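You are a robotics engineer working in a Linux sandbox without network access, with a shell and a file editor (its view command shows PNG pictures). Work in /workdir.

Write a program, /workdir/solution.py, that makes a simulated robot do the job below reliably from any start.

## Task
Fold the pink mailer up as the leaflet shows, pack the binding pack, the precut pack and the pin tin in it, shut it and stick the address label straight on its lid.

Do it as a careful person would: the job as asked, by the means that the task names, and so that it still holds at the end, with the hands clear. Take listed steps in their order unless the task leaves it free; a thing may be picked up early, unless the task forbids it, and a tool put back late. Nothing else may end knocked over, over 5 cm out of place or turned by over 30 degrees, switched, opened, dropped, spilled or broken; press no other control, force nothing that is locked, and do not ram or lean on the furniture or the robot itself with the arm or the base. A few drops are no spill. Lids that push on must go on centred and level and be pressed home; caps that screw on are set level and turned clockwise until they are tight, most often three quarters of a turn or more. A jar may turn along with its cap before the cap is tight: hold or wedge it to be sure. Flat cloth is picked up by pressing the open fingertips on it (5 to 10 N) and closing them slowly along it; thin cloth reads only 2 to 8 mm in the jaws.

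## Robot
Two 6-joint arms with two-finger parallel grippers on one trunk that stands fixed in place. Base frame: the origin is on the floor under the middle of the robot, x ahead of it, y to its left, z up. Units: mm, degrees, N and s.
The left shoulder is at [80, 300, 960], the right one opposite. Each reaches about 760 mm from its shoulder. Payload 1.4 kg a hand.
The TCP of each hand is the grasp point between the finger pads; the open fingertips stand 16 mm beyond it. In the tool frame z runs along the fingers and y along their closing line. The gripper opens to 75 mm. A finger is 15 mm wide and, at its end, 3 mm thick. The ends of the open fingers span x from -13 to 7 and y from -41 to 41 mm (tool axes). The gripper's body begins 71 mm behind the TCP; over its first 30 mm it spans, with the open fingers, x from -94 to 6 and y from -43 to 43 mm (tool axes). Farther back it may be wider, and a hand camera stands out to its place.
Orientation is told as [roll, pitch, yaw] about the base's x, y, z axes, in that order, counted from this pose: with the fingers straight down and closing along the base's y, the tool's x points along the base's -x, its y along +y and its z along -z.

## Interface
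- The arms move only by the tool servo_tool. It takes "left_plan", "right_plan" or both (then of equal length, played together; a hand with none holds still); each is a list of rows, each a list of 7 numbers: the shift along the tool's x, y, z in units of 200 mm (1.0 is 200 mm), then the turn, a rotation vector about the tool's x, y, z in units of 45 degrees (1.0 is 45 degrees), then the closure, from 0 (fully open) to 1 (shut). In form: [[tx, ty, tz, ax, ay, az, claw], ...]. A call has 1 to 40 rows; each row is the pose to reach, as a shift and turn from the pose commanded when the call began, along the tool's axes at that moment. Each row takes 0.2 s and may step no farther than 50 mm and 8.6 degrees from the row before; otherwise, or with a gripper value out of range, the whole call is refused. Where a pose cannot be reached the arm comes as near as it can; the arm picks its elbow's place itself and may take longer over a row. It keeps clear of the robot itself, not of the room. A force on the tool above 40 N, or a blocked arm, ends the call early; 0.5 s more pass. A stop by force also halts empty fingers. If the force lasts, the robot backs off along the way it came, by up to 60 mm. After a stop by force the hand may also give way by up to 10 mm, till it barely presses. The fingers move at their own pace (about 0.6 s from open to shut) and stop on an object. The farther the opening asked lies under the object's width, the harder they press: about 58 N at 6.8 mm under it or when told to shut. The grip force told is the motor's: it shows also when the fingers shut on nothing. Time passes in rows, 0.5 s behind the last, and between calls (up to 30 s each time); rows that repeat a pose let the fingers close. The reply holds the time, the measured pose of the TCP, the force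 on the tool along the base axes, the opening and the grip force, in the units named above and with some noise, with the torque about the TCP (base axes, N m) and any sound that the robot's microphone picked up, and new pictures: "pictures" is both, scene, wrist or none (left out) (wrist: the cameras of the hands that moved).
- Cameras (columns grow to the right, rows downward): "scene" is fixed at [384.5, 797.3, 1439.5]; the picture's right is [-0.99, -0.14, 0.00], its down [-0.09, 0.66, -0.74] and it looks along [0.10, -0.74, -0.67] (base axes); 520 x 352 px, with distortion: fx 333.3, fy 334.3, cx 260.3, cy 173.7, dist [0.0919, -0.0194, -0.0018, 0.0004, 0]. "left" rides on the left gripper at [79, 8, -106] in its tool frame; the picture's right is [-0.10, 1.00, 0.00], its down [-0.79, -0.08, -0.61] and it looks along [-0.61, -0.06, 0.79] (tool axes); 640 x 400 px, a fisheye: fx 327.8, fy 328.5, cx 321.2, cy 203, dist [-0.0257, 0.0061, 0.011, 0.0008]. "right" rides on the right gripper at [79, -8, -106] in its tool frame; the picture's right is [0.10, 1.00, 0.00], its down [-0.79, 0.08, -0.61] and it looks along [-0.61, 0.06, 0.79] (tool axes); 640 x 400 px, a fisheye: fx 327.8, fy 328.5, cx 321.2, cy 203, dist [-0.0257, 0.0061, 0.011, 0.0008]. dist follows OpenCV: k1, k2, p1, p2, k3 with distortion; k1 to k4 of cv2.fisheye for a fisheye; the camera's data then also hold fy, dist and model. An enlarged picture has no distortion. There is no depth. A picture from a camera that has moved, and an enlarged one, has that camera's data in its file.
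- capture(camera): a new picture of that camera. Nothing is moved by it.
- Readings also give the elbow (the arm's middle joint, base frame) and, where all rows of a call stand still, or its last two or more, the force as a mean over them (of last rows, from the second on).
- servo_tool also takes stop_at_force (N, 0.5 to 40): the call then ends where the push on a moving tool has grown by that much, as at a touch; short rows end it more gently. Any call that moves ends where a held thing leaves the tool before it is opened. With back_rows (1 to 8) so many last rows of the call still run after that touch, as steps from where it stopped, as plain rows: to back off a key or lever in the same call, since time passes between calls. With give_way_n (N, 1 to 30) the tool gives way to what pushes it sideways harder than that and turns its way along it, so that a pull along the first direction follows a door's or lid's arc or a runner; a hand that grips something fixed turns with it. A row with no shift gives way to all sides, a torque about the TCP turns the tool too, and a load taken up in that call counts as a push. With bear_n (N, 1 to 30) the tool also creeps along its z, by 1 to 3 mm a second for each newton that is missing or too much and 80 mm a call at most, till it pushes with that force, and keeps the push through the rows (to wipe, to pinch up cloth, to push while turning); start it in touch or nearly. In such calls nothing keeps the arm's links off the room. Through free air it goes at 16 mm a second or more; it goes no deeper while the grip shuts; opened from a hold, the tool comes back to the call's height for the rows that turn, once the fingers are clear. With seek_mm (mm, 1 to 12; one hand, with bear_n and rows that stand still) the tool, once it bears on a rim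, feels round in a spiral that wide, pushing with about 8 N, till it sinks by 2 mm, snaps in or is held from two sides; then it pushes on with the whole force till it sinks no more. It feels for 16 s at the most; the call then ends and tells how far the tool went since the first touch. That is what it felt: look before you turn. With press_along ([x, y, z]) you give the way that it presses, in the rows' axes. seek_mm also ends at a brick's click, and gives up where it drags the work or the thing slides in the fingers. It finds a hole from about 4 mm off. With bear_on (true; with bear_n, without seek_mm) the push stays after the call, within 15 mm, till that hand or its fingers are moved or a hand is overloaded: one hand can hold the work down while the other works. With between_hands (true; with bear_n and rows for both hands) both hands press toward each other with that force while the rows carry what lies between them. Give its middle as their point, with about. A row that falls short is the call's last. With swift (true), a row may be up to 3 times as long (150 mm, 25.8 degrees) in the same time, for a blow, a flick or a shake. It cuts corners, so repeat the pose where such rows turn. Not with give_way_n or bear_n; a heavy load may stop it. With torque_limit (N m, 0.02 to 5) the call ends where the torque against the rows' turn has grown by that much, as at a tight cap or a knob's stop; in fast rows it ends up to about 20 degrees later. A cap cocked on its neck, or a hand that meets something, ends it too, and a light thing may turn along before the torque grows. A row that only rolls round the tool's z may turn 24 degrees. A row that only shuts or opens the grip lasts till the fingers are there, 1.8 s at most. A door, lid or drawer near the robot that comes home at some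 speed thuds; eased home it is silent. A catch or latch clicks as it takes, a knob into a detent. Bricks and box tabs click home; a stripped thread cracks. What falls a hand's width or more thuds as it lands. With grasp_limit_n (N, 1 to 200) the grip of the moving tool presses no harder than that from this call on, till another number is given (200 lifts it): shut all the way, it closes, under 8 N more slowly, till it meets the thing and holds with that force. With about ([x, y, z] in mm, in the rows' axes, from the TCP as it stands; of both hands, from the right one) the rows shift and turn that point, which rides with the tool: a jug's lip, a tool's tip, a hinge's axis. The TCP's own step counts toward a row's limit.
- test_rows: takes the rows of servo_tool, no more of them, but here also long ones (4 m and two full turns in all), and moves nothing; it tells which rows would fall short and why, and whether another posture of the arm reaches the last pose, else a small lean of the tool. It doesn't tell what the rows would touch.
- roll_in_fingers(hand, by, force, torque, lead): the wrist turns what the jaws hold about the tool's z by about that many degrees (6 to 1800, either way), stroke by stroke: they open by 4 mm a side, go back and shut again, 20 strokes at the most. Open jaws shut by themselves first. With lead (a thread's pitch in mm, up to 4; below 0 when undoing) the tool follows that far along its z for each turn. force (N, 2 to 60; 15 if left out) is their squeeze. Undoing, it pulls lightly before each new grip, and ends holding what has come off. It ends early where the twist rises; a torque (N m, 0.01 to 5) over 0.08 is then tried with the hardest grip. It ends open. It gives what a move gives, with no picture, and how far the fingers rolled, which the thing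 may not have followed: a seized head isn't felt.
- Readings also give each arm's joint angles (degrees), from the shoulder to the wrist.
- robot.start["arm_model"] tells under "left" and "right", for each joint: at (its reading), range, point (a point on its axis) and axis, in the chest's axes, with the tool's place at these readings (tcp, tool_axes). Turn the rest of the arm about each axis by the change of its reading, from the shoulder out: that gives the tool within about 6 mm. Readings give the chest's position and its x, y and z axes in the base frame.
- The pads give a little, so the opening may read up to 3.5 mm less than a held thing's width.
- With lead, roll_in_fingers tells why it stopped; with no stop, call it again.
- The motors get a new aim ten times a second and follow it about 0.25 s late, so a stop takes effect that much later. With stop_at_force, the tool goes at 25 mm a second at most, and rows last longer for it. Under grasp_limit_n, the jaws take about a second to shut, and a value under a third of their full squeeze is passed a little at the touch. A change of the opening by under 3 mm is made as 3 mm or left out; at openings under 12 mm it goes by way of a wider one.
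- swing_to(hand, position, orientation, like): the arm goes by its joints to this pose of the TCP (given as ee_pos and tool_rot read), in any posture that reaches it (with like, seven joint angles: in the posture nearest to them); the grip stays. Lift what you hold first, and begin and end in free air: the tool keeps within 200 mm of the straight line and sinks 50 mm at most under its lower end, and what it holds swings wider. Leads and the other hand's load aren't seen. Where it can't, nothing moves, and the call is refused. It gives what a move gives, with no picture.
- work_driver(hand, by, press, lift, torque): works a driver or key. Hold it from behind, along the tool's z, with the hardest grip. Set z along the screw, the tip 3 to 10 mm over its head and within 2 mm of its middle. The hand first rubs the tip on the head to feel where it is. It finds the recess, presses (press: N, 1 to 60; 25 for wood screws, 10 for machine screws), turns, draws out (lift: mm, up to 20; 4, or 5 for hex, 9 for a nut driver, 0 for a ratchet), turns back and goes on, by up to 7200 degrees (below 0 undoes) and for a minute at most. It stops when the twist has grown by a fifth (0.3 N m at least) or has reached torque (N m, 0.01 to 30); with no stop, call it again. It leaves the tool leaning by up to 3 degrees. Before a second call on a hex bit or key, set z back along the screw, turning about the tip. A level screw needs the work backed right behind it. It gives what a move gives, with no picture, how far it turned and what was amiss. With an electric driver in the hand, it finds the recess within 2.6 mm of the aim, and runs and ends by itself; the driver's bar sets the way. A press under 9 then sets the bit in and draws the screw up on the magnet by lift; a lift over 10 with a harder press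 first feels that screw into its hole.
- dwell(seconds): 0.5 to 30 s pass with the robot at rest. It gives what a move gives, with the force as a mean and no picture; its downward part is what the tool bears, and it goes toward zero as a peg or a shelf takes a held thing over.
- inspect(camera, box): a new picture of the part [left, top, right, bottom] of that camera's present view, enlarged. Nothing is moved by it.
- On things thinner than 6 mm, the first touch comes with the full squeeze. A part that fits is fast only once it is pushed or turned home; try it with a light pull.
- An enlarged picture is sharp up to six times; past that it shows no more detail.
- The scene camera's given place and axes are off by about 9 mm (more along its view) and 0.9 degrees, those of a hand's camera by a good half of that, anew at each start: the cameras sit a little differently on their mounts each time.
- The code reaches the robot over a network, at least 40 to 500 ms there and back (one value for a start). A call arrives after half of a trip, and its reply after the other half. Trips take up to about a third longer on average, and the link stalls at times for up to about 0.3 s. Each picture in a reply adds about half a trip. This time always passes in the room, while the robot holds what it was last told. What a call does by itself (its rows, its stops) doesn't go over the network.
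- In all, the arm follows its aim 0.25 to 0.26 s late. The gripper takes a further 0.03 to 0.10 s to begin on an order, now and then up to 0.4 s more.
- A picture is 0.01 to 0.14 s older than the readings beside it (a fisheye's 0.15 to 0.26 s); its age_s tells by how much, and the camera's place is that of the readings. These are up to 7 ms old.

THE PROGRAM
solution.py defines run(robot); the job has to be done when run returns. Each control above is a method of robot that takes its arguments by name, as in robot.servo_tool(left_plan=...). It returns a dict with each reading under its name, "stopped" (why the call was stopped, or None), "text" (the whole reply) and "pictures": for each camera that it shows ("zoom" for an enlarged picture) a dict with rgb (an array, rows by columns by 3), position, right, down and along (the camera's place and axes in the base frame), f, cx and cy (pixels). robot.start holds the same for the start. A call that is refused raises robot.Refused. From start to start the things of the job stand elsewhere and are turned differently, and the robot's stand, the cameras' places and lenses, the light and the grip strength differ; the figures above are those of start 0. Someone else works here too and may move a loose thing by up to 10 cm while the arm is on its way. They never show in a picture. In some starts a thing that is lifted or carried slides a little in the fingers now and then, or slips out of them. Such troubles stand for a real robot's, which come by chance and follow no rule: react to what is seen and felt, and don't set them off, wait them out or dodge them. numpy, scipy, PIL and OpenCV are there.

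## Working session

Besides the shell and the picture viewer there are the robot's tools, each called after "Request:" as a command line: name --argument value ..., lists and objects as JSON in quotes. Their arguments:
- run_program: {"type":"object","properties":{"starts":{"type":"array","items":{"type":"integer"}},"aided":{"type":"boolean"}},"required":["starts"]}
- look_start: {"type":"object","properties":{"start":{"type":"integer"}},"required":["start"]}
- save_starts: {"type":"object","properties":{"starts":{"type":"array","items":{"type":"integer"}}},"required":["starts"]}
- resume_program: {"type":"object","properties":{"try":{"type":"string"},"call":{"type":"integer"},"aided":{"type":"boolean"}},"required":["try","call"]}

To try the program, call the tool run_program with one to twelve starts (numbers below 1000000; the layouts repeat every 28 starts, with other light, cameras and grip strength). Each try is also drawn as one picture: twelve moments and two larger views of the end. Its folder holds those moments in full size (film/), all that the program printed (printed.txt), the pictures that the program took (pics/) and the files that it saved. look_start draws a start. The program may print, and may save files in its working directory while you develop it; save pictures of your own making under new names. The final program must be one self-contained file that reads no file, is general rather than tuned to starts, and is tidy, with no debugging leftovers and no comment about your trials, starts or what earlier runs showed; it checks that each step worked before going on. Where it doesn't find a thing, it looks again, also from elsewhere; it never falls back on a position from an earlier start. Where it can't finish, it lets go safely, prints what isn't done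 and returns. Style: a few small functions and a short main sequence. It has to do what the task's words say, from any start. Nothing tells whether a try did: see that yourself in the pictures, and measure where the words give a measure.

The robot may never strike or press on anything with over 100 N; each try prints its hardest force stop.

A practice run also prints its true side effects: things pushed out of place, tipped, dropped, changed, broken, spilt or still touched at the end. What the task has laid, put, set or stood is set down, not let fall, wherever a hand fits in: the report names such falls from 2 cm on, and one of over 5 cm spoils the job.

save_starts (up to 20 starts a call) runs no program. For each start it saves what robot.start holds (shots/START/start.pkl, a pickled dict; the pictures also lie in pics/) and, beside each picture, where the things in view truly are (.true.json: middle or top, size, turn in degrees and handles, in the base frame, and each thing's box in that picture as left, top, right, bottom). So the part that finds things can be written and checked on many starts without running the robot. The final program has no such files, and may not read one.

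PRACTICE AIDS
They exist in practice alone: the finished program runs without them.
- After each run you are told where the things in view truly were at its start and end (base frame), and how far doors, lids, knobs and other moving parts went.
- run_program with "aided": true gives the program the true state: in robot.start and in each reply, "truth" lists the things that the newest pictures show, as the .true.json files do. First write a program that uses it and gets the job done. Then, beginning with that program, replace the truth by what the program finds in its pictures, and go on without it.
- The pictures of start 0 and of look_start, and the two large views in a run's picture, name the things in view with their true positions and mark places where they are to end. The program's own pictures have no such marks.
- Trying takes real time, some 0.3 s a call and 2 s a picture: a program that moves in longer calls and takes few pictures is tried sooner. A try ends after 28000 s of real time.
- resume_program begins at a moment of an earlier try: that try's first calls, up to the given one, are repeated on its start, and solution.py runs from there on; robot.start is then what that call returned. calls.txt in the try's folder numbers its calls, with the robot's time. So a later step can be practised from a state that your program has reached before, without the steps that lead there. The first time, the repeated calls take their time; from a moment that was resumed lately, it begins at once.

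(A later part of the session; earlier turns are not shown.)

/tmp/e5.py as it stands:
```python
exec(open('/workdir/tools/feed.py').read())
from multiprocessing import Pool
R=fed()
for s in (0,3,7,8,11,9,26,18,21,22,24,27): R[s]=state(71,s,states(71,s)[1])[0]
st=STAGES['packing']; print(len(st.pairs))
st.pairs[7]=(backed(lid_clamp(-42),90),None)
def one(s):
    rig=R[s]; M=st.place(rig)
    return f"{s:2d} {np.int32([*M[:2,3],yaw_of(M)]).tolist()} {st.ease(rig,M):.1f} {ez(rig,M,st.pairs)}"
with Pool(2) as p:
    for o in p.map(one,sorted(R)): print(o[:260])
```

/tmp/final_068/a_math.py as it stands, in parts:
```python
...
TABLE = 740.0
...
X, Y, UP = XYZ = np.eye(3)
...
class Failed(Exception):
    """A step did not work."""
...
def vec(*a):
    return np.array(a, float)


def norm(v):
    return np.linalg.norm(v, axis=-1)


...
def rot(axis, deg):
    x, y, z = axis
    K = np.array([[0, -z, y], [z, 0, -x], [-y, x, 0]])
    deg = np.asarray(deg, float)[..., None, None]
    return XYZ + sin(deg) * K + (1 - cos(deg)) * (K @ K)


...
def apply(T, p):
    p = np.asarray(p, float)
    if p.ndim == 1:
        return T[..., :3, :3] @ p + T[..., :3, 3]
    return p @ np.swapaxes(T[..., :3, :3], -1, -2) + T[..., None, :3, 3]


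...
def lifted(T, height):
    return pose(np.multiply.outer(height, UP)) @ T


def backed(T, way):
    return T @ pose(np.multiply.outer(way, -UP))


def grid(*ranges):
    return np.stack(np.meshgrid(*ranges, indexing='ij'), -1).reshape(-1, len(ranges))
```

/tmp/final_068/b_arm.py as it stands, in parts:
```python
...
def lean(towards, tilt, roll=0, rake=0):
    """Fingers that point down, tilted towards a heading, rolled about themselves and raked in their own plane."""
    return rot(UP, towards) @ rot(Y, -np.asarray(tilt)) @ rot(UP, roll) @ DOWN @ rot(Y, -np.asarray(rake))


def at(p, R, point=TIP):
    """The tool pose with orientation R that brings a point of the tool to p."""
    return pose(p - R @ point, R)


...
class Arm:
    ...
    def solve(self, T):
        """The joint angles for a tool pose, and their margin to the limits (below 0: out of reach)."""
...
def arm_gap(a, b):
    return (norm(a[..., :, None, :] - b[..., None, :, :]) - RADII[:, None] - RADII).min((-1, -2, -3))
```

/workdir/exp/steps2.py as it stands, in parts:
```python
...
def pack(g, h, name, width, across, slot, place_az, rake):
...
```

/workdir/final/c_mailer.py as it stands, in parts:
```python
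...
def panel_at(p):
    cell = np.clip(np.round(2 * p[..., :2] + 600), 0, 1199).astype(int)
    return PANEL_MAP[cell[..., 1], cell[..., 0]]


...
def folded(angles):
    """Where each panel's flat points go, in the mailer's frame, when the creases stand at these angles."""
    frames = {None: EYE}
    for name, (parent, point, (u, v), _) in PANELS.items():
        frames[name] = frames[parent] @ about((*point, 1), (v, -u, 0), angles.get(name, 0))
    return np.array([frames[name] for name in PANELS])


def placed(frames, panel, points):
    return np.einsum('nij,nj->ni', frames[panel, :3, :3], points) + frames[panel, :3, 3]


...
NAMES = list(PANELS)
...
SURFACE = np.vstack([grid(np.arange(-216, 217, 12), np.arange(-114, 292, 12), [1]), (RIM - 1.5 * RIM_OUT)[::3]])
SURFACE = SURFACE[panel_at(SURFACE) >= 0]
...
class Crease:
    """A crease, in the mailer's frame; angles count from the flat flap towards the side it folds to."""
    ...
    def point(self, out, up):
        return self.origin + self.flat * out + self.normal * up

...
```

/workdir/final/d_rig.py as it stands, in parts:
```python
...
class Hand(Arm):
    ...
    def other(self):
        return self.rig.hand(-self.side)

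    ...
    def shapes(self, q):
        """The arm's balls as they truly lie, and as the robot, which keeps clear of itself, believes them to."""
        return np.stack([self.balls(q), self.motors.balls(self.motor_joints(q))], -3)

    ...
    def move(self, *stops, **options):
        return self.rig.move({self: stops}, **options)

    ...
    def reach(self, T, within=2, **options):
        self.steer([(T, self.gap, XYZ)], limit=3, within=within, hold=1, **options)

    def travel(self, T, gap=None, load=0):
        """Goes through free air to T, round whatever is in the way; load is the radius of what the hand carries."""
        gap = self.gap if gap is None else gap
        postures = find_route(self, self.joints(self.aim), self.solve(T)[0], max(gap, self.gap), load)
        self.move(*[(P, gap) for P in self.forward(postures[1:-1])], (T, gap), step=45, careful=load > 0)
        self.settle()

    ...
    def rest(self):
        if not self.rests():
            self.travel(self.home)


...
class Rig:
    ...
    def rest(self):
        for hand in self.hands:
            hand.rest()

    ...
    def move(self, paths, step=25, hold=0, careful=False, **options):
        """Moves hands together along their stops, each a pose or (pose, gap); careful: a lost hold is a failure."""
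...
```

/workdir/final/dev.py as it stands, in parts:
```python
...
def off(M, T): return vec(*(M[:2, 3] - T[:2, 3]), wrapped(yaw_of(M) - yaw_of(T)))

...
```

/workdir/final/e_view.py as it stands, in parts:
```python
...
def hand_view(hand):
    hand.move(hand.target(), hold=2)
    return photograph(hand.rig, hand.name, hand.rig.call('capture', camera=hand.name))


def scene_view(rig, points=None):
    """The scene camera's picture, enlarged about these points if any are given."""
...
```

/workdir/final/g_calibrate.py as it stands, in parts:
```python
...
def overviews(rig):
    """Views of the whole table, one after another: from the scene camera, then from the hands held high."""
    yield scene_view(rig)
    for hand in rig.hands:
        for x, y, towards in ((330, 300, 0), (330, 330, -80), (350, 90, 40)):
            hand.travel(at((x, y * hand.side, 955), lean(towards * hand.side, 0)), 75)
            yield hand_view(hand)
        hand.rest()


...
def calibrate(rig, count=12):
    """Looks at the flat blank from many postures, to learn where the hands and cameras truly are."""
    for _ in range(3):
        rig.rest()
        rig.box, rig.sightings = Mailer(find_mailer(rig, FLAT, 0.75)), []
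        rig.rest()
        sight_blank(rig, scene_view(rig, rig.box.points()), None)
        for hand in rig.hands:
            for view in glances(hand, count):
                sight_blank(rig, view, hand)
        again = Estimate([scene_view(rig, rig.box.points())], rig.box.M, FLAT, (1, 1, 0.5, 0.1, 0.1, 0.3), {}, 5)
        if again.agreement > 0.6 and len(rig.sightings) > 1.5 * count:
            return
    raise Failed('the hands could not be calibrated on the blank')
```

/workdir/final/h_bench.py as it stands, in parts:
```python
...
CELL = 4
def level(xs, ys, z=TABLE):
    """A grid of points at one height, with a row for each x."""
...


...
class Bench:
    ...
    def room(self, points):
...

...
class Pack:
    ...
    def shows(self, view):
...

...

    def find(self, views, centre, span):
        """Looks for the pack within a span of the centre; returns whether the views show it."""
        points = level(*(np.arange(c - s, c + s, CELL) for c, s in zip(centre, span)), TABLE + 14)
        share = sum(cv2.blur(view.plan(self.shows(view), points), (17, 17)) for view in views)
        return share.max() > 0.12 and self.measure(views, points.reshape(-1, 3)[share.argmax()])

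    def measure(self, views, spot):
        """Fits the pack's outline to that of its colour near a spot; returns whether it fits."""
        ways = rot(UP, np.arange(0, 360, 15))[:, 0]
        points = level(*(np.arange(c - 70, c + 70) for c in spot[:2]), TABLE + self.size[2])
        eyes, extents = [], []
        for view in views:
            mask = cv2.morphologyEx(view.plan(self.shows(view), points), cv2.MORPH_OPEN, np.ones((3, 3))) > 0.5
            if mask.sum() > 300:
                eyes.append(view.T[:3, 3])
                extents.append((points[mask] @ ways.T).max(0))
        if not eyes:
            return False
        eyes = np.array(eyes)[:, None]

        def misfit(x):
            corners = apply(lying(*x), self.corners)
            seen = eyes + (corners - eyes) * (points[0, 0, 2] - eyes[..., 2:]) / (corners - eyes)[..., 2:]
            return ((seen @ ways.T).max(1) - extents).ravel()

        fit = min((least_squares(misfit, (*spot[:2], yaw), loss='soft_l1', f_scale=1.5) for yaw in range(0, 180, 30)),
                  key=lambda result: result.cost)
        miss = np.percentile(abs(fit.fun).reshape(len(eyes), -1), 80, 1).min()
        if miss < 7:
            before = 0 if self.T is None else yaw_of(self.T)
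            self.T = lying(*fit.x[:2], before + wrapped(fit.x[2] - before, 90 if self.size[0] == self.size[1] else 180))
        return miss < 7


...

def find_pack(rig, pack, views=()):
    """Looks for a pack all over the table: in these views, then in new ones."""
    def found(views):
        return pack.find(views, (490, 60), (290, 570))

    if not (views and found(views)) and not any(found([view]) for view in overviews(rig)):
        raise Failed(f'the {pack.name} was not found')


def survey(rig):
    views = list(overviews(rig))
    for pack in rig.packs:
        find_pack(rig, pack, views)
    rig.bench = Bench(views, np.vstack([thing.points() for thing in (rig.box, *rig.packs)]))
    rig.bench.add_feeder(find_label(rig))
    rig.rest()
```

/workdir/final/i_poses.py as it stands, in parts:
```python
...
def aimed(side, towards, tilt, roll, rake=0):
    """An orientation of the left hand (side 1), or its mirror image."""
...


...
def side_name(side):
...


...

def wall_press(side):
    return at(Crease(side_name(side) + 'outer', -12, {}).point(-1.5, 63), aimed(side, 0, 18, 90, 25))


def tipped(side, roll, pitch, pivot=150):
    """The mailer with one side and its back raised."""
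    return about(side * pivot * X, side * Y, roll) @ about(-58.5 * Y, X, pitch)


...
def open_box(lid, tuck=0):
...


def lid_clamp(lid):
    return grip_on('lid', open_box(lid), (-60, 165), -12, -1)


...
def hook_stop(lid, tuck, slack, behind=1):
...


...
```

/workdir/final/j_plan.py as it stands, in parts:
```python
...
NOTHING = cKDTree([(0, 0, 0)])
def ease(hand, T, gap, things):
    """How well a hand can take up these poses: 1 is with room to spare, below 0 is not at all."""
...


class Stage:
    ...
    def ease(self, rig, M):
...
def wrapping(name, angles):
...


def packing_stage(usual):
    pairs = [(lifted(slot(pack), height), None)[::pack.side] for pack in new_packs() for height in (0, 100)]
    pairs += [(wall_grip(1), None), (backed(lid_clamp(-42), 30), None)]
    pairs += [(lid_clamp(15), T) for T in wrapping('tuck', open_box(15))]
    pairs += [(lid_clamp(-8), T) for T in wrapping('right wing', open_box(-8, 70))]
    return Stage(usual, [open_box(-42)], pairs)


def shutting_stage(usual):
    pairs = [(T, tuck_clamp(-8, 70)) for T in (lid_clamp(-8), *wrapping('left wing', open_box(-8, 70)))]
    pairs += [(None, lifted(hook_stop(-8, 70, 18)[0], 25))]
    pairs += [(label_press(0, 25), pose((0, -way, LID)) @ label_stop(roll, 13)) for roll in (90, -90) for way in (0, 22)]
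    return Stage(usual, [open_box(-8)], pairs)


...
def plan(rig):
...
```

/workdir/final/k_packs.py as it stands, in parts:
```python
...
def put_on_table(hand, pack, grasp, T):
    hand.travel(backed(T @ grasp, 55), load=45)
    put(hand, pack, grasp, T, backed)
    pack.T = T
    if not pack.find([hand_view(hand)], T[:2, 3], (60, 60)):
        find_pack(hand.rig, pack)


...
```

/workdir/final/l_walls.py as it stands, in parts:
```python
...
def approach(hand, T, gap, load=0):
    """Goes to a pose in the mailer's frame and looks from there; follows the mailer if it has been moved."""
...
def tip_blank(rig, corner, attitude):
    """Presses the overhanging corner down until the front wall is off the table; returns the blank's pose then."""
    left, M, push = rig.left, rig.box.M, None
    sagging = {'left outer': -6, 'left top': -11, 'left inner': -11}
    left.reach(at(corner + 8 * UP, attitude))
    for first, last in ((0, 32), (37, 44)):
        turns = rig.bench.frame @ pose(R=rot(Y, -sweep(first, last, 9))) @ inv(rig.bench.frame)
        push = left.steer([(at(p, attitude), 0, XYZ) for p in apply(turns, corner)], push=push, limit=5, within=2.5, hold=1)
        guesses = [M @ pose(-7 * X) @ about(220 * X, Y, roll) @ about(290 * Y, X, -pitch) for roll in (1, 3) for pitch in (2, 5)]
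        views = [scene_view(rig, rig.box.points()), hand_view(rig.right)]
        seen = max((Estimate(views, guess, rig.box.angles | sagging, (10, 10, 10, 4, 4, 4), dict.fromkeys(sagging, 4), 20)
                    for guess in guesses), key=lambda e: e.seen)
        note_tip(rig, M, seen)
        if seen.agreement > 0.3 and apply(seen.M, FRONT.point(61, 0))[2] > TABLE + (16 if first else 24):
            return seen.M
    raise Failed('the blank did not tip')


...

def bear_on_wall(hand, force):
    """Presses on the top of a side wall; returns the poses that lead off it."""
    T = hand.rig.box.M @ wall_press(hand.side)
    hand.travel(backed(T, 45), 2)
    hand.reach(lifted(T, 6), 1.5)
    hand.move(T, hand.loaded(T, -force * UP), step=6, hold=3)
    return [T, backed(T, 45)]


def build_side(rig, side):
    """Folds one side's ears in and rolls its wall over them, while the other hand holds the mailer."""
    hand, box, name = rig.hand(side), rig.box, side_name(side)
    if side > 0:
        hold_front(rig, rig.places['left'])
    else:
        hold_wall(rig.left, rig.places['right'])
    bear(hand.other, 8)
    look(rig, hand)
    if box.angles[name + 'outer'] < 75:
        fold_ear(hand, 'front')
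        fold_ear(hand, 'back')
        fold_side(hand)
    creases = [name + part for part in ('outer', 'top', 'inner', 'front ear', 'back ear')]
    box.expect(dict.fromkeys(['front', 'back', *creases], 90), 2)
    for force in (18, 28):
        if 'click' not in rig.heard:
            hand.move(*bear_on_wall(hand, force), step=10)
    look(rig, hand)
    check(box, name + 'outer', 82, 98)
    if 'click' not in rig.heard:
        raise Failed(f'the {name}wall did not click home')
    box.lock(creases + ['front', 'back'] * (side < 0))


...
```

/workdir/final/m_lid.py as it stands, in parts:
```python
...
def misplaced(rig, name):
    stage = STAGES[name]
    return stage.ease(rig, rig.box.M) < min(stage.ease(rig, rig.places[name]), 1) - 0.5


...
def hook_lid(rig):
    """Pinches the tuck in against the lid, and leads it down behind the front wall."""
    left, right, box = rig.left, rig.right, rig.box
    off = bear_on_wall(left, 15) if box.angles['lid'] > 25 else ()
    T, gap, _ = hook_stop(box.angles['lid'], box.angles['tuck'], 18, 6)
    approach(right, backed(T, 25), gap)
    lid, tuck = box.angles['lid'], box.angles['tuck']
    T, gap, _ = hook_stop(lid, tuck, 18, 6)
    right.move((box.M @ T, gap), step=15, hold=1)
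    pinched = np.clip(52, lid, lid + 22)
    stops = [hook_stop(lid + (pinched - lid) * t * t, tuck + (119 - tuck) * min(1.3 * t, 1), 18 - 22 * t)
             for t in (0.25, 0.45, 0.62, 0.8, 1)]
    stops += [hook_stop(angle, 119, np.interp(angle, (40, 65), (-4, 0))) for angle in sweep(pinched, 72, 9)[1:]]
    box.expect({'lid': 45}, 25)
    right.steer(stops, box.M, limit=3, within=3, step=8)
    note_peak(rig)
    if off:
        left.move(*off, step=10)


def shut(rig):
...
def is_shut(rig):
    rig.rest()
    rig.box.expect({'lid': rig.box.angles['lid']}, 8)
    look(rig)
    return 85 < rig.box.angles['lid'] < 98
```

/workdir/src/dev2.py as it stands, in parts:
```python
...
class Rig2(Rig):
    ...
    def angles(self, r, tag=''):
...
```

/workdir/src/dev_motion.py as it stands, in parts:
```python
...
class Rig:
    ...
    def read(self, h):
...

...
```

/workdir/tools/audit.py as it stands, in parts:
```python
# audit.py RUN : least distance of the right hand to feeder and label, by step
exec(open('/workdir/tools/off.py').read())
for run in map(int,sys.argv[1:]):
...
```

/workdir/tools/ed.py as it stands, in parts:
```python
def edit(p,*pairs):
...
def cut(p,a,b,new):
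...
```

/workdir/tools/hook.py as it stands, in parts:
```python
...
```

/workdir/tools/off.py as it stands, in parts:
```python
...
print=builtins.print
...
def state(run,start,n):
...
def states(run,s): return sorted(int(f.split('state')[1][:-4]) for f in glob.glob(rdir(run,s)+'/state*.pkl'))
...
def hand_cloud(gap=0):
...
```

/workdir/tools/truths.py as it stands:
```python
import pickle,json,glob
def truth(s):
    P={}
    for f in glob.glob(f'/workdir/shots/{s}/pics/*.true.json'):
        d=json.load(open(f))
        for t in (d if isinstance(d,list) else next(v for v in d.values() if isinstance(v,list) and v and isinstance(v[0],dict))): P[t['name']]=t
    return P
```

```bash
cd /workdir && python3 tools/hook.py 71 21 884 899; echo; python3 tools/hook.py 71 7 869 882; echo;  python3 tools/hook.py 71 24 811 824; echo; python3 tools/hook.py 71 21 945 975; grep -A12 "lid stands" runs/071_start21/out.txt | cut -c1-130
```

```text
884 servo gap 54.4 54 front [ 25  34 203] aim [ 24  34 199] rear [ 25  87 216] [-2.7, 63.3, 90.0] [433 -72 741 -78   0] T
885 servo gap 51.5 51 front [ 26  25 184] aim [ 24  25 184] rear [ 26  76 196] [-1.0, 77.2, 90.0] [433 -72 741 -78   0] T
886 servo gap 45.4 46 front [ 26  18 173] aim [ 23  19 173] rear [ 26  63 181] [2.7, 90.7, 90.0] [433 -72 741 -78   0] T
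887 servo gap 41.4 41 front [ 26  12 165] aim [ 22  14 162] rear [ 26  53 172] [6.0, 100.3, 90.0] [433 -72 741 -78   0] T
888 servo gap 33.5 34 front [ 26   7 154] aim [ 21   9 151] rear [ 26  40 159] [11.4, 112.5, 90.0] [433 -72 741 -78   0] T
889 servo gap 30.6 30 front [ 25 -10 145] aim [ 21 -11 142] rear [ 25  19 149] [24.3, 107.9, 90.0] [442 -69 741 -78   0] T
890 servo gap 30.8 31 front [ 25 -25 135] aim [ 21 -24 132] rear [ 25   4 138] [34.9, 102.3, 90.0] [442 -69 741 -78   0] T
891 servo gap 30.6 32 front [ 24 -38 122] aim [ 22 -35 121] rear [ 25  -7 126] [45.3, 97.7, 90.0] [443 -68 741 -77   0] T
892 servo gap 30.6 32 front [ 24 -38 122] aim [ 22 -34 122] rear [ 25  -8 126] [45.4, 97.6, 90.0] [444 -68 741 -77   0] T
893 servo gap 30.4 32 front [ 25 -38 122] aim [ 23 -32 124] rear [ 25  -8 127] [44.9, 97.2, 90.0] [444 -68 741 -77   0] T
894 servo gap 30.6 32 front [ 24 -45 113] aim [ 24 -45 113] rear [ 24 -16 123] [50.7, 92.1, 90.0] [448 -65 741 -76   0] T
895 servo gap 30.6 32 front [ 25 -47 113] aim [ 25 -48 111] rear [ 26 -18 122] [50.8, 89.2, 90.0] [448 -65 741 -76   0] T
896 servo gap 30.6 32 front [ 26 -48 113] aim [ 26 -50 110] rear [ 27 -19 122] [51.1, 87.2, 90.0] [448 -65 741 -76   0] T
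897 servo gap 30.4 32 front [ 24 -55  97] aim [ 26 -58  95] rear [ 25 -28 111] [59.6, 85.1, 90.0] [448 -65 741 -76   0] T
898 servo gap 30.4 32 front [ 25 -60  83] aim [ 27 -62  81] rear [ 26 -35 101] [66.5, 81.6, 90.0] [448 -65 741 -76   0] T
899 servo gap 30.4 31 front [ 25 -62  71] aim [ 27 -64  67] rear [ 26 -40  92] [71.7, 80.8, 90.0] [448 -65 741 -76   0] T

869 servo gap 57.4 57 front [ 26  44 202] aim [ 25  44 198] rear [ 26  99 218] [-7.4, 68.6, 89.8] [443 -73 741 -79   0] T
870 servo gap 54.3 53 front [ 26  36 185] aim [ 25  35 184] rear [ 26  88 199] [-4.7, 82.2, 89.8] [443 -73 741 -79   0] T
871 servo gap 47.3 47 front [ 26  29 175] aim [ 23  28 174] rear [ 27  75 186] [-1.5, 94.9, 89.8] [443 -73 741 -79   0] T
872 servo gap 42.0 42 front [ 26  23 168] aim [ 22  21 165] rear [ 26  64 176] [2.0, 103.3, 89.8] [443 -73 741 -79   0] T
873 servo gap 35.3 35 front [ 26  13 157] aim [ 21  14 154] rear [ 26  48 163] [9.1, 115.6, 89.8] [443 -73 741 -79   0] T
874 servo gap 29.7 30 front [ 26   3 150] aim [ 20   3 147] rear [ 26  32 154] [16.0, 117.6, 89.8] [443 -73 741 -79   0] T
875 servo gap 29.7 31 front [ 25  -8 142] aim [ 19  -7 138] rear [ 25  21 145] [24.2, 117.4, 89.8] [443 -73 741 -79   0] T
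876 servo gap 30.0 32 front [ 23 -25 130] aim [ 19 -24 128] rear [ 24   4 133] [37.2, 110.9, 90.2] [449 -71 741 -76   0] T
877 servo gap 30.0 31 front [ 22 -33 120] aim [ 19 -33 118] rear [ 24  -4 126] [44.3, 109.6, 90.2] [449 -71 741 -76   0] T
878 servo gap 30.0 32 front [ 24 -41 108] aim [ 21 -42 107] rear [ 25 -12 117] [51.2, 109.3, 90.9] [449 -70 741 -76   0] T
879 servo gap 29.7 32 front [ 23 -47  96] aim [ 21 -48  95] rear [ 25 -21 109] [58.0, 106.5, 91.2] [449 -70 741 -76   0] T
880 servo gap 33.3 32 front [ 23 -54  85] aim [ 22 -58  81] rear [ 24 -27 106] [61.7, 98.7, 91.2] [453 -67 741 -75   0] T
881 servo gap 33.3 32 front [ 24 -56  84] aim [ 23 -60  79] rear [ 26 -29 104] [63.4, 94.2, 91.2] [453 -67 741 -75   0] T
882 servo gap 30.5 31 front [ 23 -60  68] aim [ 23 -62  63] rear [ 24 -39  89] [73.1, 87.5, 91.2] [453 -67 741 -75   0] T

811 servo gap 55.3 55 front [ 26  39 202] aim [ 24  38 198] rear [ 26  92 216] [-4.7, 66.7, 89.9] [411 -47 741 -79   0] T
812 servo gap 52.1 52 front [ 26  30 184] aim [ 24  29 184] rear [ 26  81 196] [-1.9, 79.7, 89.9] [411 -47 741 -79   0] T
813 servo gap 46.5 47 front [ 26  24 176] aim [ 24  22 173] rear [ 25  70 186] [1.5, 89.7, 89.9] [411 -47 741 -79   0] T
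814 servo gap 46.5 47 front [ 26  22 173] aim [ 23  21 172] rear [ 25  68 183] [2.5, 92.6, 89.9] [411 -47 741 -79   0] T
815 servo gap 40.6 42 front [ 25  17 166] aim [ 22  17 162] rear [ 25  57 173] [5.9, 103.6, 89.9] [411 -47 741 -79   0] T
816 servo gap 33.9 34 front [ 25   8 154] aim [ 22  10 151] rear [ 25  42 159] [12.8, 117.4, 89.9] [411 -47 741 -79   0] T
817 servo gap 31.1 30 front [ 26  -1 147] aim [ 22   0 144] rear [ 25  28 150] [18.7, 118.3, 89.9] [411 -46 741 -79   0] T
818 servo gap 30.4 31 front [ 25  -9 139] aim [ 22  -9 136] rear [ 25  20 142] [24.3, 120.4, 90.0] [411 -46 741 -79   0] T
819 servo gap 30.8 32 front [ 24 -19 131] aim [ 23 -19 126] rear [ 24  10 134] [32.2, 120.6, 90.0] [411 -46 741 -79   0] T
820 servo gap 30.8 31 front [ 24 -29 118] aim [ 24 -29 114] rear [ 24   0 124] [42.1, 120.3, 90.0] [411 -46 741 -79   0] T
821 servo gap 30.8 32 front [ 26 -37 105] aim [ 25 -37 103] rear [ 25  -8 115] [50.5, 119.9, 90.0] [412 -46 741 -79   0] T
822 servo gap 30.4 32 front [ 25 -42  93] aim [ 25 -42  92] rear [ 24 -15 107] [57.7, 119.6, 90.0] [412 -46 741 -79   0] T
823 servo gap 30.8 32 front [ 24 -45  81] aim [ 26 -45  81] rear [ 24 -21  99] [64.1, 117.8, 90.0] [412 -46 741 -79   0] T
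824 servo gap 30.8 31 front [ 24 -47  70] aim [ 26 -49  68] rear [ 24 -26  92] [69.7, 115.4, 90.0] [414 -46 741 -79   0] T

945 servo gap 74.7 75 front [ 379 -463  214] aim [ 378 -463  214] rear [ 361 -535  214] [54.6, 55.6, 91.1] [447 -66 741 -76   0] T
946 servo gap 51.8 51 front [ 32 -80 145] aim [ 32 -79 143] rear [ 33 -35 170] [54.6, 55.6, 91.0] [447 -66 741 -76   0] T
947 swing gap 51.8 51 front [ 33 -80 145] aim [ 32 -79 143] rear [ 33 -34 170] [54.6, 55.6, 91.0] [447 -66 741 -76   0] T
949 servo gap 51.8 51 front [ 33 -80 145] aim [ 32 -79 143] rear [ 33 -34 170] [54.6, 55.6, 91.0] [447 -66 741 -76   0] T
951 servo gap 51.8 52 front [ 29 -68 121] aim [ 26 -67 122] rear [ 29 -23 146] [54.6, 55.6, 91.0] [447 -66 741 -76   0] T
952 servo gap 49.0 49 front [ 28 -61 109] aim [ 26 -60 107] rear [ 28 -18 132] [54.8, 65.1, 91.0] [447 -66 741 -76   0] T
953 servo gap 46.1 46 front [ 27 -57  99] aim [ 25 -53  99] rear [ 27 -17 120] [57.4, 80.1, 90.8] [447 -66 741 -76   0] T
954 servo gap 46.1 46 front [ 26 -57  99] aim [ 24 -50 101] rear [ 25 -16 120] [57.4, 80.4, 90.7] [447 -66 741 -76   0] T
955 servo gap 46.1 46 front [ 27 -55  99] aim [ 25 -48 102] rear [ 27 -15 121] [57.3, 82.4, 90.4] [447 -66 741 -76   0] T
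956 servo gap 41.0 41 front [ 26 -49  96] aim [ 24 -39 100] rear [ 26 -13 115] [57.5, 94.5, 90.0] [447 -66 741 -76   0] T
957 servo gap 41.0 41 front [ 27 -49  95] aim [ 25 -39 100] rear [ 27 -13 114] [57.7, 95.3, 89.8] [447 -66 741 -76   0] T
958 servo gap 41.0 41 front [ 27 -48  96] aim [ 24 -38 101] rear [ 26 -12 115] [57.5, 95.7, 89.7] [447 -66 741 -76   0] T
959 servo gap 33.3 34 front [ 25 -42  96] aim [ 24 -31 100] rear [ 25 -12 111] [57.7, 107.2, 89.0] [447 -66 741 -76   0] T
960 servo gap 33.3 34 front [ 26 -41  95] aim [ 26 -32  98] rear [ 26 -12 111] [57.8, 107.2, 89.0] [447 -66 741 -76   0] T
961 servo gap 28.6 29 front [ 26 -39  96] aim [ 26 -32  98] rear [ 26 -14 110] [58.5, 112.8, 89.1] [447 -66 741 -76   0] T
962 servo gap 31.7 32 front [ 25 -46  77] aim [ 26 -39  83] rear [ 25 -21  96] [70.0, 104.6, 88.4] [447 -66 741 -76   0] T
963 servo gap 31.7 32 front [ 26 -46  79] aim [ 26 -37  87] rear [ 26 -20  98] [69.1, 104.6, 88.4] [447 -66 741 -76   0] T
964 servo gap 31.9 32 front [ 27 -45  81] aim [ 27 -35  89] rear [ 27 -19 100] [68.2, 105.9, 88.3] [447 -66 741 -76   0] T
965 servo gap 31.7 31 front [ 25 -45  71] aim [ 26 -37  77] rear [ 25 -23  93] [73.3, 109.0, 88.3] [447 -66 741 -76   0] T
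967 servo gap 31.7 31 front [ 25 -49  71] aim [ 26 -42  77] rear [ 26 -27  93] [72.1, 101.3, 88.8] [451 -64 741 -74   0] T
968 servo gap 40.1 40 front [ 24 -61  69] aim [ 25 -63  68] rear [ 25 -28  91] [72.4, 101.3, 89.2] [451 -64 741 -74   0] T
969 servo gap 46.3 46 front [ 24 -71  73] aim [ 25 -74  68] rear [ 25 -29  91] [72.7, 101.3, 89.4] [451 -64 741 -74   0] T
970 servo gap 46.3 46 front [ 24 -72  70] aim [ 26 -75  66] rear [ 25 -30  88] [74.2, 100.7, 89.5] [451 -64 741 -74   0] T
971 servo gap 52.2 52 front [ 24 -80  71] aim [ 26 -82  68] rear [ 26 -30  82] [77.1, 99.4, 89.7] [451 -64 741 -74   0] T
972 servo gap 55.3 55 front [ 24 -85  71] aim [ 25 -87  68] rear [ 26 -30  75] [81.7, 96.7, 89.9] [451 -64 741 -74   0] T
973 servo gap 55.3 55 front [ 24 -87  64] aim [ 25 -89  61] rear [ 26 -31  65] [87.5, 92.1, 90.3] [451 -64 741 -74   0] T
974 servo gap 55.3 55 front [ 24 -89  60] aim [ 26 -99  54] rear [ 26 -34  60] [90.3, 89.3, 90.6] [451 -64 741 -74   0] T
975 servo gap 55.3 55 front [ 24 -91  58] aim [  28 -108   45] rear [ 26 -36  57] [91.3, 88.2, 90.7] [450 -65 741 -74   0] T
   [929] !!! the lid stands at 56 degrees ['shut:2065']
[936] look 121/0.99 true [447 -66 741 -76   0] off [ 2.7 17.4  1.9] lw=90(95) lid=55 tuck=56 rw=98
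[939] look 122/0.99 true [447 -66 741 -76   0] off [ 2.5 17.7  1.9] lw=90(95) lid=55 tuck=56 rw=98
[950] look 144/0.92 true [447 -66 741 -76   0] off [ 3.3 16.3  1.9] lw=90(95) lid=55 tuck=56 rw=98
[966] peek hook_lid true [447 -66 741 -76   0] off [ 3.3 16.3  1.9] lw=90(95) lid=73(45) tuck=109(54) rw=98
[983] look 91/0.98 true [450 -65 741 -74   0] off [ 2.8 16.7  2.1] lw=90(95) lid=91(86) tuck=88 rw=98
== 16 shut the lid done: call 983 t=2025 cpu=65 mem=214
[984] look 94/1.00 true [450 -65 741 -74   0] off [ 2.7 16.6  2.1] lw=90(95) lid=91(87) tuck=88 rw=98
[989] label [601.0, -290.0, 815.0] -66.0 tilt 0 in box [257.9  83.1  75. ] 8.0 off [11.3 28.7  2.8] 0.91 gap 75.1
[994] label [601.0, -290.0, 815.0] -66.0 tilt 0 in box [257.9  83.1  75. ] 8.0 off [10.7 25.7  2.8] 0.91 gap 75.1
[1007] look 145/0.93 true [450 -65 741 -74   0] off [ 4.  15.8  2.1] lw=90(95) lid=91 tuck=88 rw=98
[1010] look 126/0.87 true [450 -65 741 -74   0] off [ 4.4 16.6  2.4] lw=90(95) lid=91 tuck=88 rw=98
[1015] label [455.0, -61.0, 840.0] -74.0 tilt 37 in box [ -2.5   5.9 100. ] 0.0 gap 0.2
```

```bash
cd /workdir && grep -h "peek hook_lid" runs/071_start{7,18,21}/out.txt runs/070_start*/out.txt | cut -c1-130; cat > /tmp/e7.py <<'EOF'
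exec(open('/workdir/tools/off.py').read())
cloud=hand_cloud(0)
# lid, wing and tuck points during the hook
def moving(lid,tuck,wing=90):
    A=open_box(lid,tuck)|{'left wing':wing,'right wing':90}; k=panel_at(SURFACE)
    P=grid(np.arange(-140,-20,3),np.arange(121,292,3),[1]); P=P[np.isin(panel_at(P),[NAMES.index(n) for n in('lid','tuck','left wing')])]
    return placed(folded(A),panel_at(P),P)
sw=cKDTree(np.vstack([moving(l,t) for l,t in ((-8,70),(0,90),(8,110),(16,119),(24,119),(32,119),(40,119),(48,119),(56,119),(64,119),(72,119))]))
rigs={s:state(71,s,states(71,s)[15])[0] for s in (3,7,18,21,26)}
for tilt in (18,28,35,42):
  for rake in (25,10,0):
    T=at(Crease('left outer',-12,{}).point(-1.5,63),aimed(1,0,tilt,90,rake))
    P=apply(T,cloud); d=sw.query(P)[0]
    out=[]
    for s,rig in rigs.items():
        M=rig.box.M; l,r=rig.hands
        q,m=l.solve(M@np.array([T,backed(T,45)]))
        g=min(arm_gap(l.shapes(q[0]),r.shapes(r.solve(M@H)[0])) for H in [hook_stop(-8,70,18)[0]]+[hook_stop(a,119,0)[0] for a in (20,45,72)])
        out.append(f'{m.min():.0f}/st{l.room(q,0,NOTHING)[2].min():.0f}/g{g:.0f}')
    print(tilt,rake,'clear tip %.1f finger %.1f body %.1f'%(d[cloud[:,2]>10].min(),d[(cloud[:,2]<=10)&(cloud[:,2]>-55)].min(),d[cloud[:,2]<-55].min()),out)
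EOF
python3 /tmp/e7.py
```

```text
[883] peek hook_lid true [453 -67 741 -75   0] off [-19.1  -2.7  -2.8] rw=89 lw=93 lid=73(45) tuck=88(70)
[945] peek hook_lid true [452 -68 741 -76   0] off [-9.6  3.8  1.2] rw=89 lw=93(98) lid=74(45) tuck=109(54)
[848] peek hook_lid true [433 -56 741 -74   0] off [ 1.6 -0.4 -1.5] lw=93 lid=71(45) tuck=92(68) rw=90
[911] peek hook_lid true [432 -58 741 -74   0] off [12.4  5.8  0.4] lw=93 lid=74(45) tuck=112(53) rw=90
[900] peek hook_lid true [448 -65 741 -76   0] off [-10.6   8.    0.4] lw=90 lid=72(45) tuck=81(65) rw=98
[966] peek hook_lid true [447 -66 741 -76   0] off [ 3.3 16.3  1.9] lw=90(95) lid=73(45) tuck=109(54) rw=98
[822] peek hook_lid true [427   5 741 -71   0] off [-17.4 -12.1  -2.7] lw=90 rbe=-45(90) lid=72(45) tuck=101(68) rw=91
[871] peek hook_lid true [420  10 741 -76   0] off [ -8.5 -11.3  -1. ] rw=91 lid=70(45) lw=93 tuck=108(69)
[951] peek hook_lid true [436 -46 741 -80   0] off [-11.2   0.6   0.1] rbe=-37(90) rw=88 lid=71(45) lw=92 tuck=108(68)
[835] peek hook_lid true [442 -37 741 -80   0] off [-19.1  -7.5  -1.9] lw=89 lid=70(45) tuck=103(64) rw=91
[917] peek hook_lid true [448 -40 741 -76   0] off [-14.8  -6.6  -1.9] lw=92 lid=70(45) tuck=103(67) rw=91
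[862] peek hook_lid true [445 -57 741 -79   0] off [-1.6  6.6  0. ] rw=92 lid=69(45) lw=92 tuck=112(72)
[827] peek hook_lid true [409 -53 741 -81   0] off [-3.6  4.5  0.1] rw=88 lid=69(45) lw=90 tuck=108(65)
[850] peek hook_lid true [438 -41 741 -77   0] off [-10.4  -7.5  -1.1] lw=89 lid=70(45) tuck=113(70) rw=91
[821] peek hook_lid true [429 -41 741 -82   0] off [ 9.  -5.3 -0.2] rw=90 lw=90 lid=69(45) tuck=112(71)
[843] peek hook_lid true [430 -52 741 -79   0] off [-15.5  -1.   -0.7] rbe=-45(90) rw=90 lw=93 lid=72(45) tuck=102(72)
[812] peek hook_lid true [432 -41 741 -79   0] off [ 2.9 -8.7 -1.1] lw=92 tuck=115(68) lid=69(45) rw=91
[984] peek hook_lid true [405 -77 741 -85   0] off [-28.9   2.3  -0.7] rw=90 lid=71(45) tuck=91(67) lw=93
[1049] peek hook_lid true [405 -77 741 -85   0] off [-16.6   5.9   1.4] rw=90(87) lid=74(45) tuck=110(53) lw=93(98)
18 25 clear tip 3.3 finger 4.3 body 1.2 ['54/st75/g34', '59/st80/g32', '56/st70/g31', '58/st79/g31', '47/st60/g19']
18 10 clear tip 3.7 finger 5.1 body 1.5 ['55/st113/g34', '59/st118/g29', '55/st108/g28', '58/st114/g28', '55/st93/g18']
18 0 clear tip 4.0 finger 5.4 body 1.6 ['42/st127/g43', '46/st123/g38', '43/st128/g37', '46/st127/g35', '51/st116/g27']
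28 25 clear tip 3.1 finger 5.5 body 10.6 ['43/st67/g65', '47/st71/g60', '45/st61/g63', '46/st70/g52', '42/st48/g53']
28 10 clear tip 3.7 finger 6.6 body 7.1 ['60/st107/g68', '62/st112/g63', '59/st101/g62', '61/st108/g62', '51/st82/g53']
28 0 clear tip 4.2 finger 7.1 body 4.5 ['54/st130/g77', '59/st127/g69', '57/st125/g71', '59/st131/g67', '59/st104/g58']
35 25 clear tip 3.0 finger 6.4 body 20.3 ['37/st61/g75', '40/st65/g69', '37/st53/g75', '39/st63/g63', '33/st38/g70']
35 10 clear tip 3.8 finger 7.7 body 17.2 ['53/st103/g88', '55/st107/g83', '52/st96/g85', '53/st103/g75', '42/st75/g76']
35 0 clear tip 4.4 finger 8.3 body 15.2 ['56/st127/g89', '59/st128/g85', '59/st119/g89', '60/st125/g82', '51/st95/g79']
42 25 clear tip 2.9 finger 7.3 body 28.1 ['31/st55/g84', '34/st59/g79', '31/st46/g84', '32/st56/g73', '26/st28/g80']
42 10 clear tip 3.9 finger 8.8 body 26.8 ['48/st97/g98', '49/st99/g94', '45/st88/g97', '47/st96/g85', '35/st64/g94']
42 0 clear tip 4.6 finger 9.5 body 25.7 ['49/st122/g99', '52/st125/g96', '53/st113/g99', '54/st120/g93', '44/st87/g97']
```

```bash
cd /workdir && python3 - <<'EOF'
exec(open('tools/ed.py').read())
cut('i_poses.py','def wall_press(side):','def tipped(','''def wall_press(side, inset=1.5, tilt=18, rake=25):
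    return at(Crease(side_name(side) + 'outer', -12, {}).point(-inset, 63), aimed(side, 0, tilt, 90, rake))


CLEAR_OF_WING = wall_press(1, 3.5, 32, 10)


''')
edit('i_poses.py',"(-60, 165), -12, -1)","(-62, 165), -16, -1)")
cut('l_walls.py','def bear_on_wall(hand, force):','    hand.reach(lifted(T, 6), 1.5)','''def bear_on_wall(hand, press, force):
    """Presses on the top of a side wall; returns the poses that lead off it."""
    approach(hand, backed(press, 45), 0)
    T = hand.rig.box.M @ press
''')
edit('l_walls.py','bear_on_wall(hand, force), step','bear_on_wall(hand, wall_press(side), force), step')
edit('m_lid.py',"    off = bear_on_wall(left, 15) if box.angles['lid'] > 25 else ()\n","    off = bear_on_wall(left, CLEAR_OF_WING, 10)\n",
"    if off:\n        left.move(*off, step=10)\n","    left.move(*off, step=10)\n",
'"""Pinches the tuck in against the lid, and leads it down behind the front wall."""','"""Pinches the tuck in against the lid, and leads it down behind the front wall, while the left hand holds the box."""')
edit('j_plan.py',"(backed(lid_clamp(-42), 30), None)]","(backed(lid_clamp(-42), 90), None)]",
"for T in (lid_clamp(-8), *wrapping('left wing', open_box(-8, 70)))]","for T in (*backed(lid_clamp(-8), vec(0, 90)), *wrapping('left wing', open_box(-8, 70)))]",
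"[(None, lifted(hook_stop(-8, 70, 18)[0], 25))]","[(CLEAR_OF_WING, lifted(hook_stop(-8, 70, 18)[0], 25))]")
edit('m_lid.py',"< min(stage.ease(rig, rig.places[name]), 1) - 0.5","< min(0.6 * stage.ease(rig, rig.places[name]), 0.5)")
cut('h_bench.py','    def find(self, views, centre, span):','        eyes, extents = [], []','''    def spot(self, views, centre=(490, 60), span=(290, 570)):
        """Where the views show most of the pack's colour, within a span of the centre; None if they show none."""
        points = level(*(np.arange(c - s, c + s, CELL) for c, s in zip(centre, span)), TABLE + 14)
        shown = sum(view.plan(self.shows(view), points) for view in views)
        share = cv2.blur(shown, (17, 17), borderType=cv2.BORDER_CONSTANT)
        if share.max() > 0.04:
            return np.average(points, (0, 1), shown * (norm(points - points.reshape(-1, 3)[share.argmax()]) < 110))

    def find(self, views, *region):
        """Fits the pack's outline to that of its colour in the views; returns whether it fits."""
        ways, spot = rot(UP, np.arange(0, 360, 15))[:, 0], self.spot(views, *region)
        if spot is None:
            return False
        points = level(*(np.arange(c - 85, c + 85) for c in spot[:2]), TABLE + self.size[2])
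''')
cut('h_bench.py','def find_pack(rig, pack, views=()):','def survey','''def close_view(rig, spot):
    """A view of a spot of the table from whichever hand gets over it best."""
    poses, things = backed(at(spot, lean(*grid(range(0, 360, 30), (0, 15, 30)).T)), 140), rig.things()
    scores = np.array([ease(hand, poses, 75, things) for hand in rig.hands])
    hand = rig.hands[scores.max(1).argmax()]
    hand.other.rest()
    hand.travel(poses[scores.max(0).argmax()], 75)
    return hand_view(hand)


def find_pack(rig, pack, views=()):
    """Looks for a pack all over the table: in these views, then in new ones, and from near by where its colour shows."""
    if views and pack.find(views):
        return
    for view in overviews(rig):
        spot = pack.spot([view])
        if spot is not None and (pack.find([view]) or pack.find([close_view(rig, spot)], spot, (130, 130))):
            return
    raise Failed(f'the {pack.name} was not found')


''')
edit('g_calibrate.py',"    yield scene_view(rig)\n    for hand in rig.hands:\n        for x, y, towards in ((330, 300, 0), (330, 330, -80), (350, 90, 40)):\n",
"    rig.rest()\n    yield scene_view(rig)\n    for hand in rig.hands:\n        for x, y, towards in ((330, 300, 0), (330, 330, -80), (350, 90, 40)):\n            hand.other.rest()\n",
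"        rig.rest()\n        rig.box, rig.sightings","        rig.box, rig.sightings")
edit('k_packs.py',"T[:2, 3], (60, 60))","T[:2, 3], (80, 80))")
EOF
tools/b.sh exp/f0.py; sed -n '/^class Pack/,/^def is_blue/p' final/h_bench.py; python3 /tmp/e5.py 2>&1 | cut -c1-110 | awk '{print $1,$2,$3,$4,$5,$18}' | tr '\n' ';'
```

```text
class Pack:
    """One of the things to pack: its size, a test for its hue and, once seen, its pose."""

    def __init__(self, name, size, hue, coloured_sides, side, slot, across, rake):
        self.name, self.size, self.hue, self.T = name, vec(*size), hue, None
        self.side, self.slot, self.across, self.rake = side, slot, across, rake
        self.corners = grid((-0.47, 0.47), (-0.46, 0.46), (0.9, 0.3) if coloured_sides else (1,)) * size

    def shows(self, view):
        return np.float32(self.hue(view)) * view.clear

    def points(self):
        return apply(self.T, grid(*[np.linspace(-0.5, 0.5, 5)] * 2, (0.8,)) * self.size)

    def width(self, grasp):
        return abs(grasp[..., :2, 1]) @ self.size[:2]

    def spot(self, views, centre=(490, 60), span=(290, 570)):
        """Where the views show most of the pack's colour, within a span of the centre; None if they show none."""
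        points = level(*(np.arange(c - s, c + s, CELL) for c, s in zip(centre, span)), TABLE + 14)
        shown = sum(view.plan(self.shows(view), points) for view in views)
        share = cv2.blur(shown, (17, 17), borderType=cv2.BORDER_CONSTANT)
        if share.max() > 0.04:
            return np.average(points, (0, 1), shown * (norm(points - points.reshape(-1, 3)[share.argmax()]) < 110))

    def find(self, views, *region):
        """Fits the pack's outline to that of its colour in the views; returns whether it fits."""
        ways, spot = rot(UP, np.arange(0, 360, 15))[:, 0], self.spot(views, *region)
        if spot is None:
            return False
        points = level(*(np.arange(c - 85, c + 85) for c in spot[:2]), TABLE + self.size[2])
        eyes, extents = [], []
        for view in views:
            mask = cv2.morphologyEx(view.plan(self.shows(view), points), cv2.MORPH_OPEN, np.ones((3, 3))) > 0.5
            if mask.sum() > 300:
                eyes.append(view.T[:3, 3])
                extents.append((points[mask] @ ways.T).max(0))
        if not eyes:
            return False
        eyes = np.array(eyes)[:, None]

        def misfit(x):
            corners = apply(lying(*x), self.corners)
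            seen = eyes + (corners - eyes) * (points[0, 0, 2] - eyes[..., 2:]) / (corners - eyes)[..., 2:]
            return ((seen @ ways.T).max(1) - extents).ravel()

        fit = min((least_squares(misfit, (*spot[:2], yaw), loss='soft_l1', f_scale=1.5) for yaw in range(0, 180, 30)),
                  key=lambda result: result.cost)
        miss = np.percentile(abs(fit.fun).reshape(len(eyes), -1), 80, 1).min()
        if miss < 7:
            before = 0 if self.T is None else yaw_of(self.T)
            self.T = lying(*fit.x[:2], before + wrapped(fit.x[2] - before, 90 if self.size[0] == self.size[1] else 180))
        return miss < 7


def is_blue(view):
14     ;0 [389, 0, -80] 1.0 l56/50;1 [425, 0, -77] 1.1 l63/83;2 [385, 0, -80] 1.2 l55/46;3 [381, 42, -74] 1.0 l46/36;4 [399, 14, -77] 1.1 l55/56;5 [443, -28, -80] 1.0 l61/99;6 [385, 42, -74] 0.9 l47/40;7 [405, 0, -80] 1.0 l58/66;8 [425, -26, -77] 1.1 l63/82;9 [355, -26, -85] 1.1 l54/22;10 [373, 68, -69] 1.1 l41/24;11 [423, -40, -77] 1.2 l65/81;12 [387, -26, -82] 1.2 l61/50;13 [395, 14, -77] 1.1 l54/49;14 [397, -54, -82] 0.9 l65/57;15 [425, -12, -80] 0.9 l65/86;16 [389, 0, -80] 1.1 l55/50;17 [431, 14, -77] 0.8 l62/89;18 [381, 0, -80] 1.0 l53/35;19 [411, -12, -80] 1.1 l62/65;20 [369, 38, -75] 1.0 l43/21;21 [393, 42, -74] 1.2 l49/46;22 [381, 0, -80] 1.0 l53/42;23 [383, 14, -77] 1.0 l51/35;24 [397, 14, -77] 1.2 l54/52;25 [429, 14, -77] 0.7 l61/87;26 [371, -12, -82] 1.0 l54/33;27 [425, -26, -77] 0.7 l63/83;
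```

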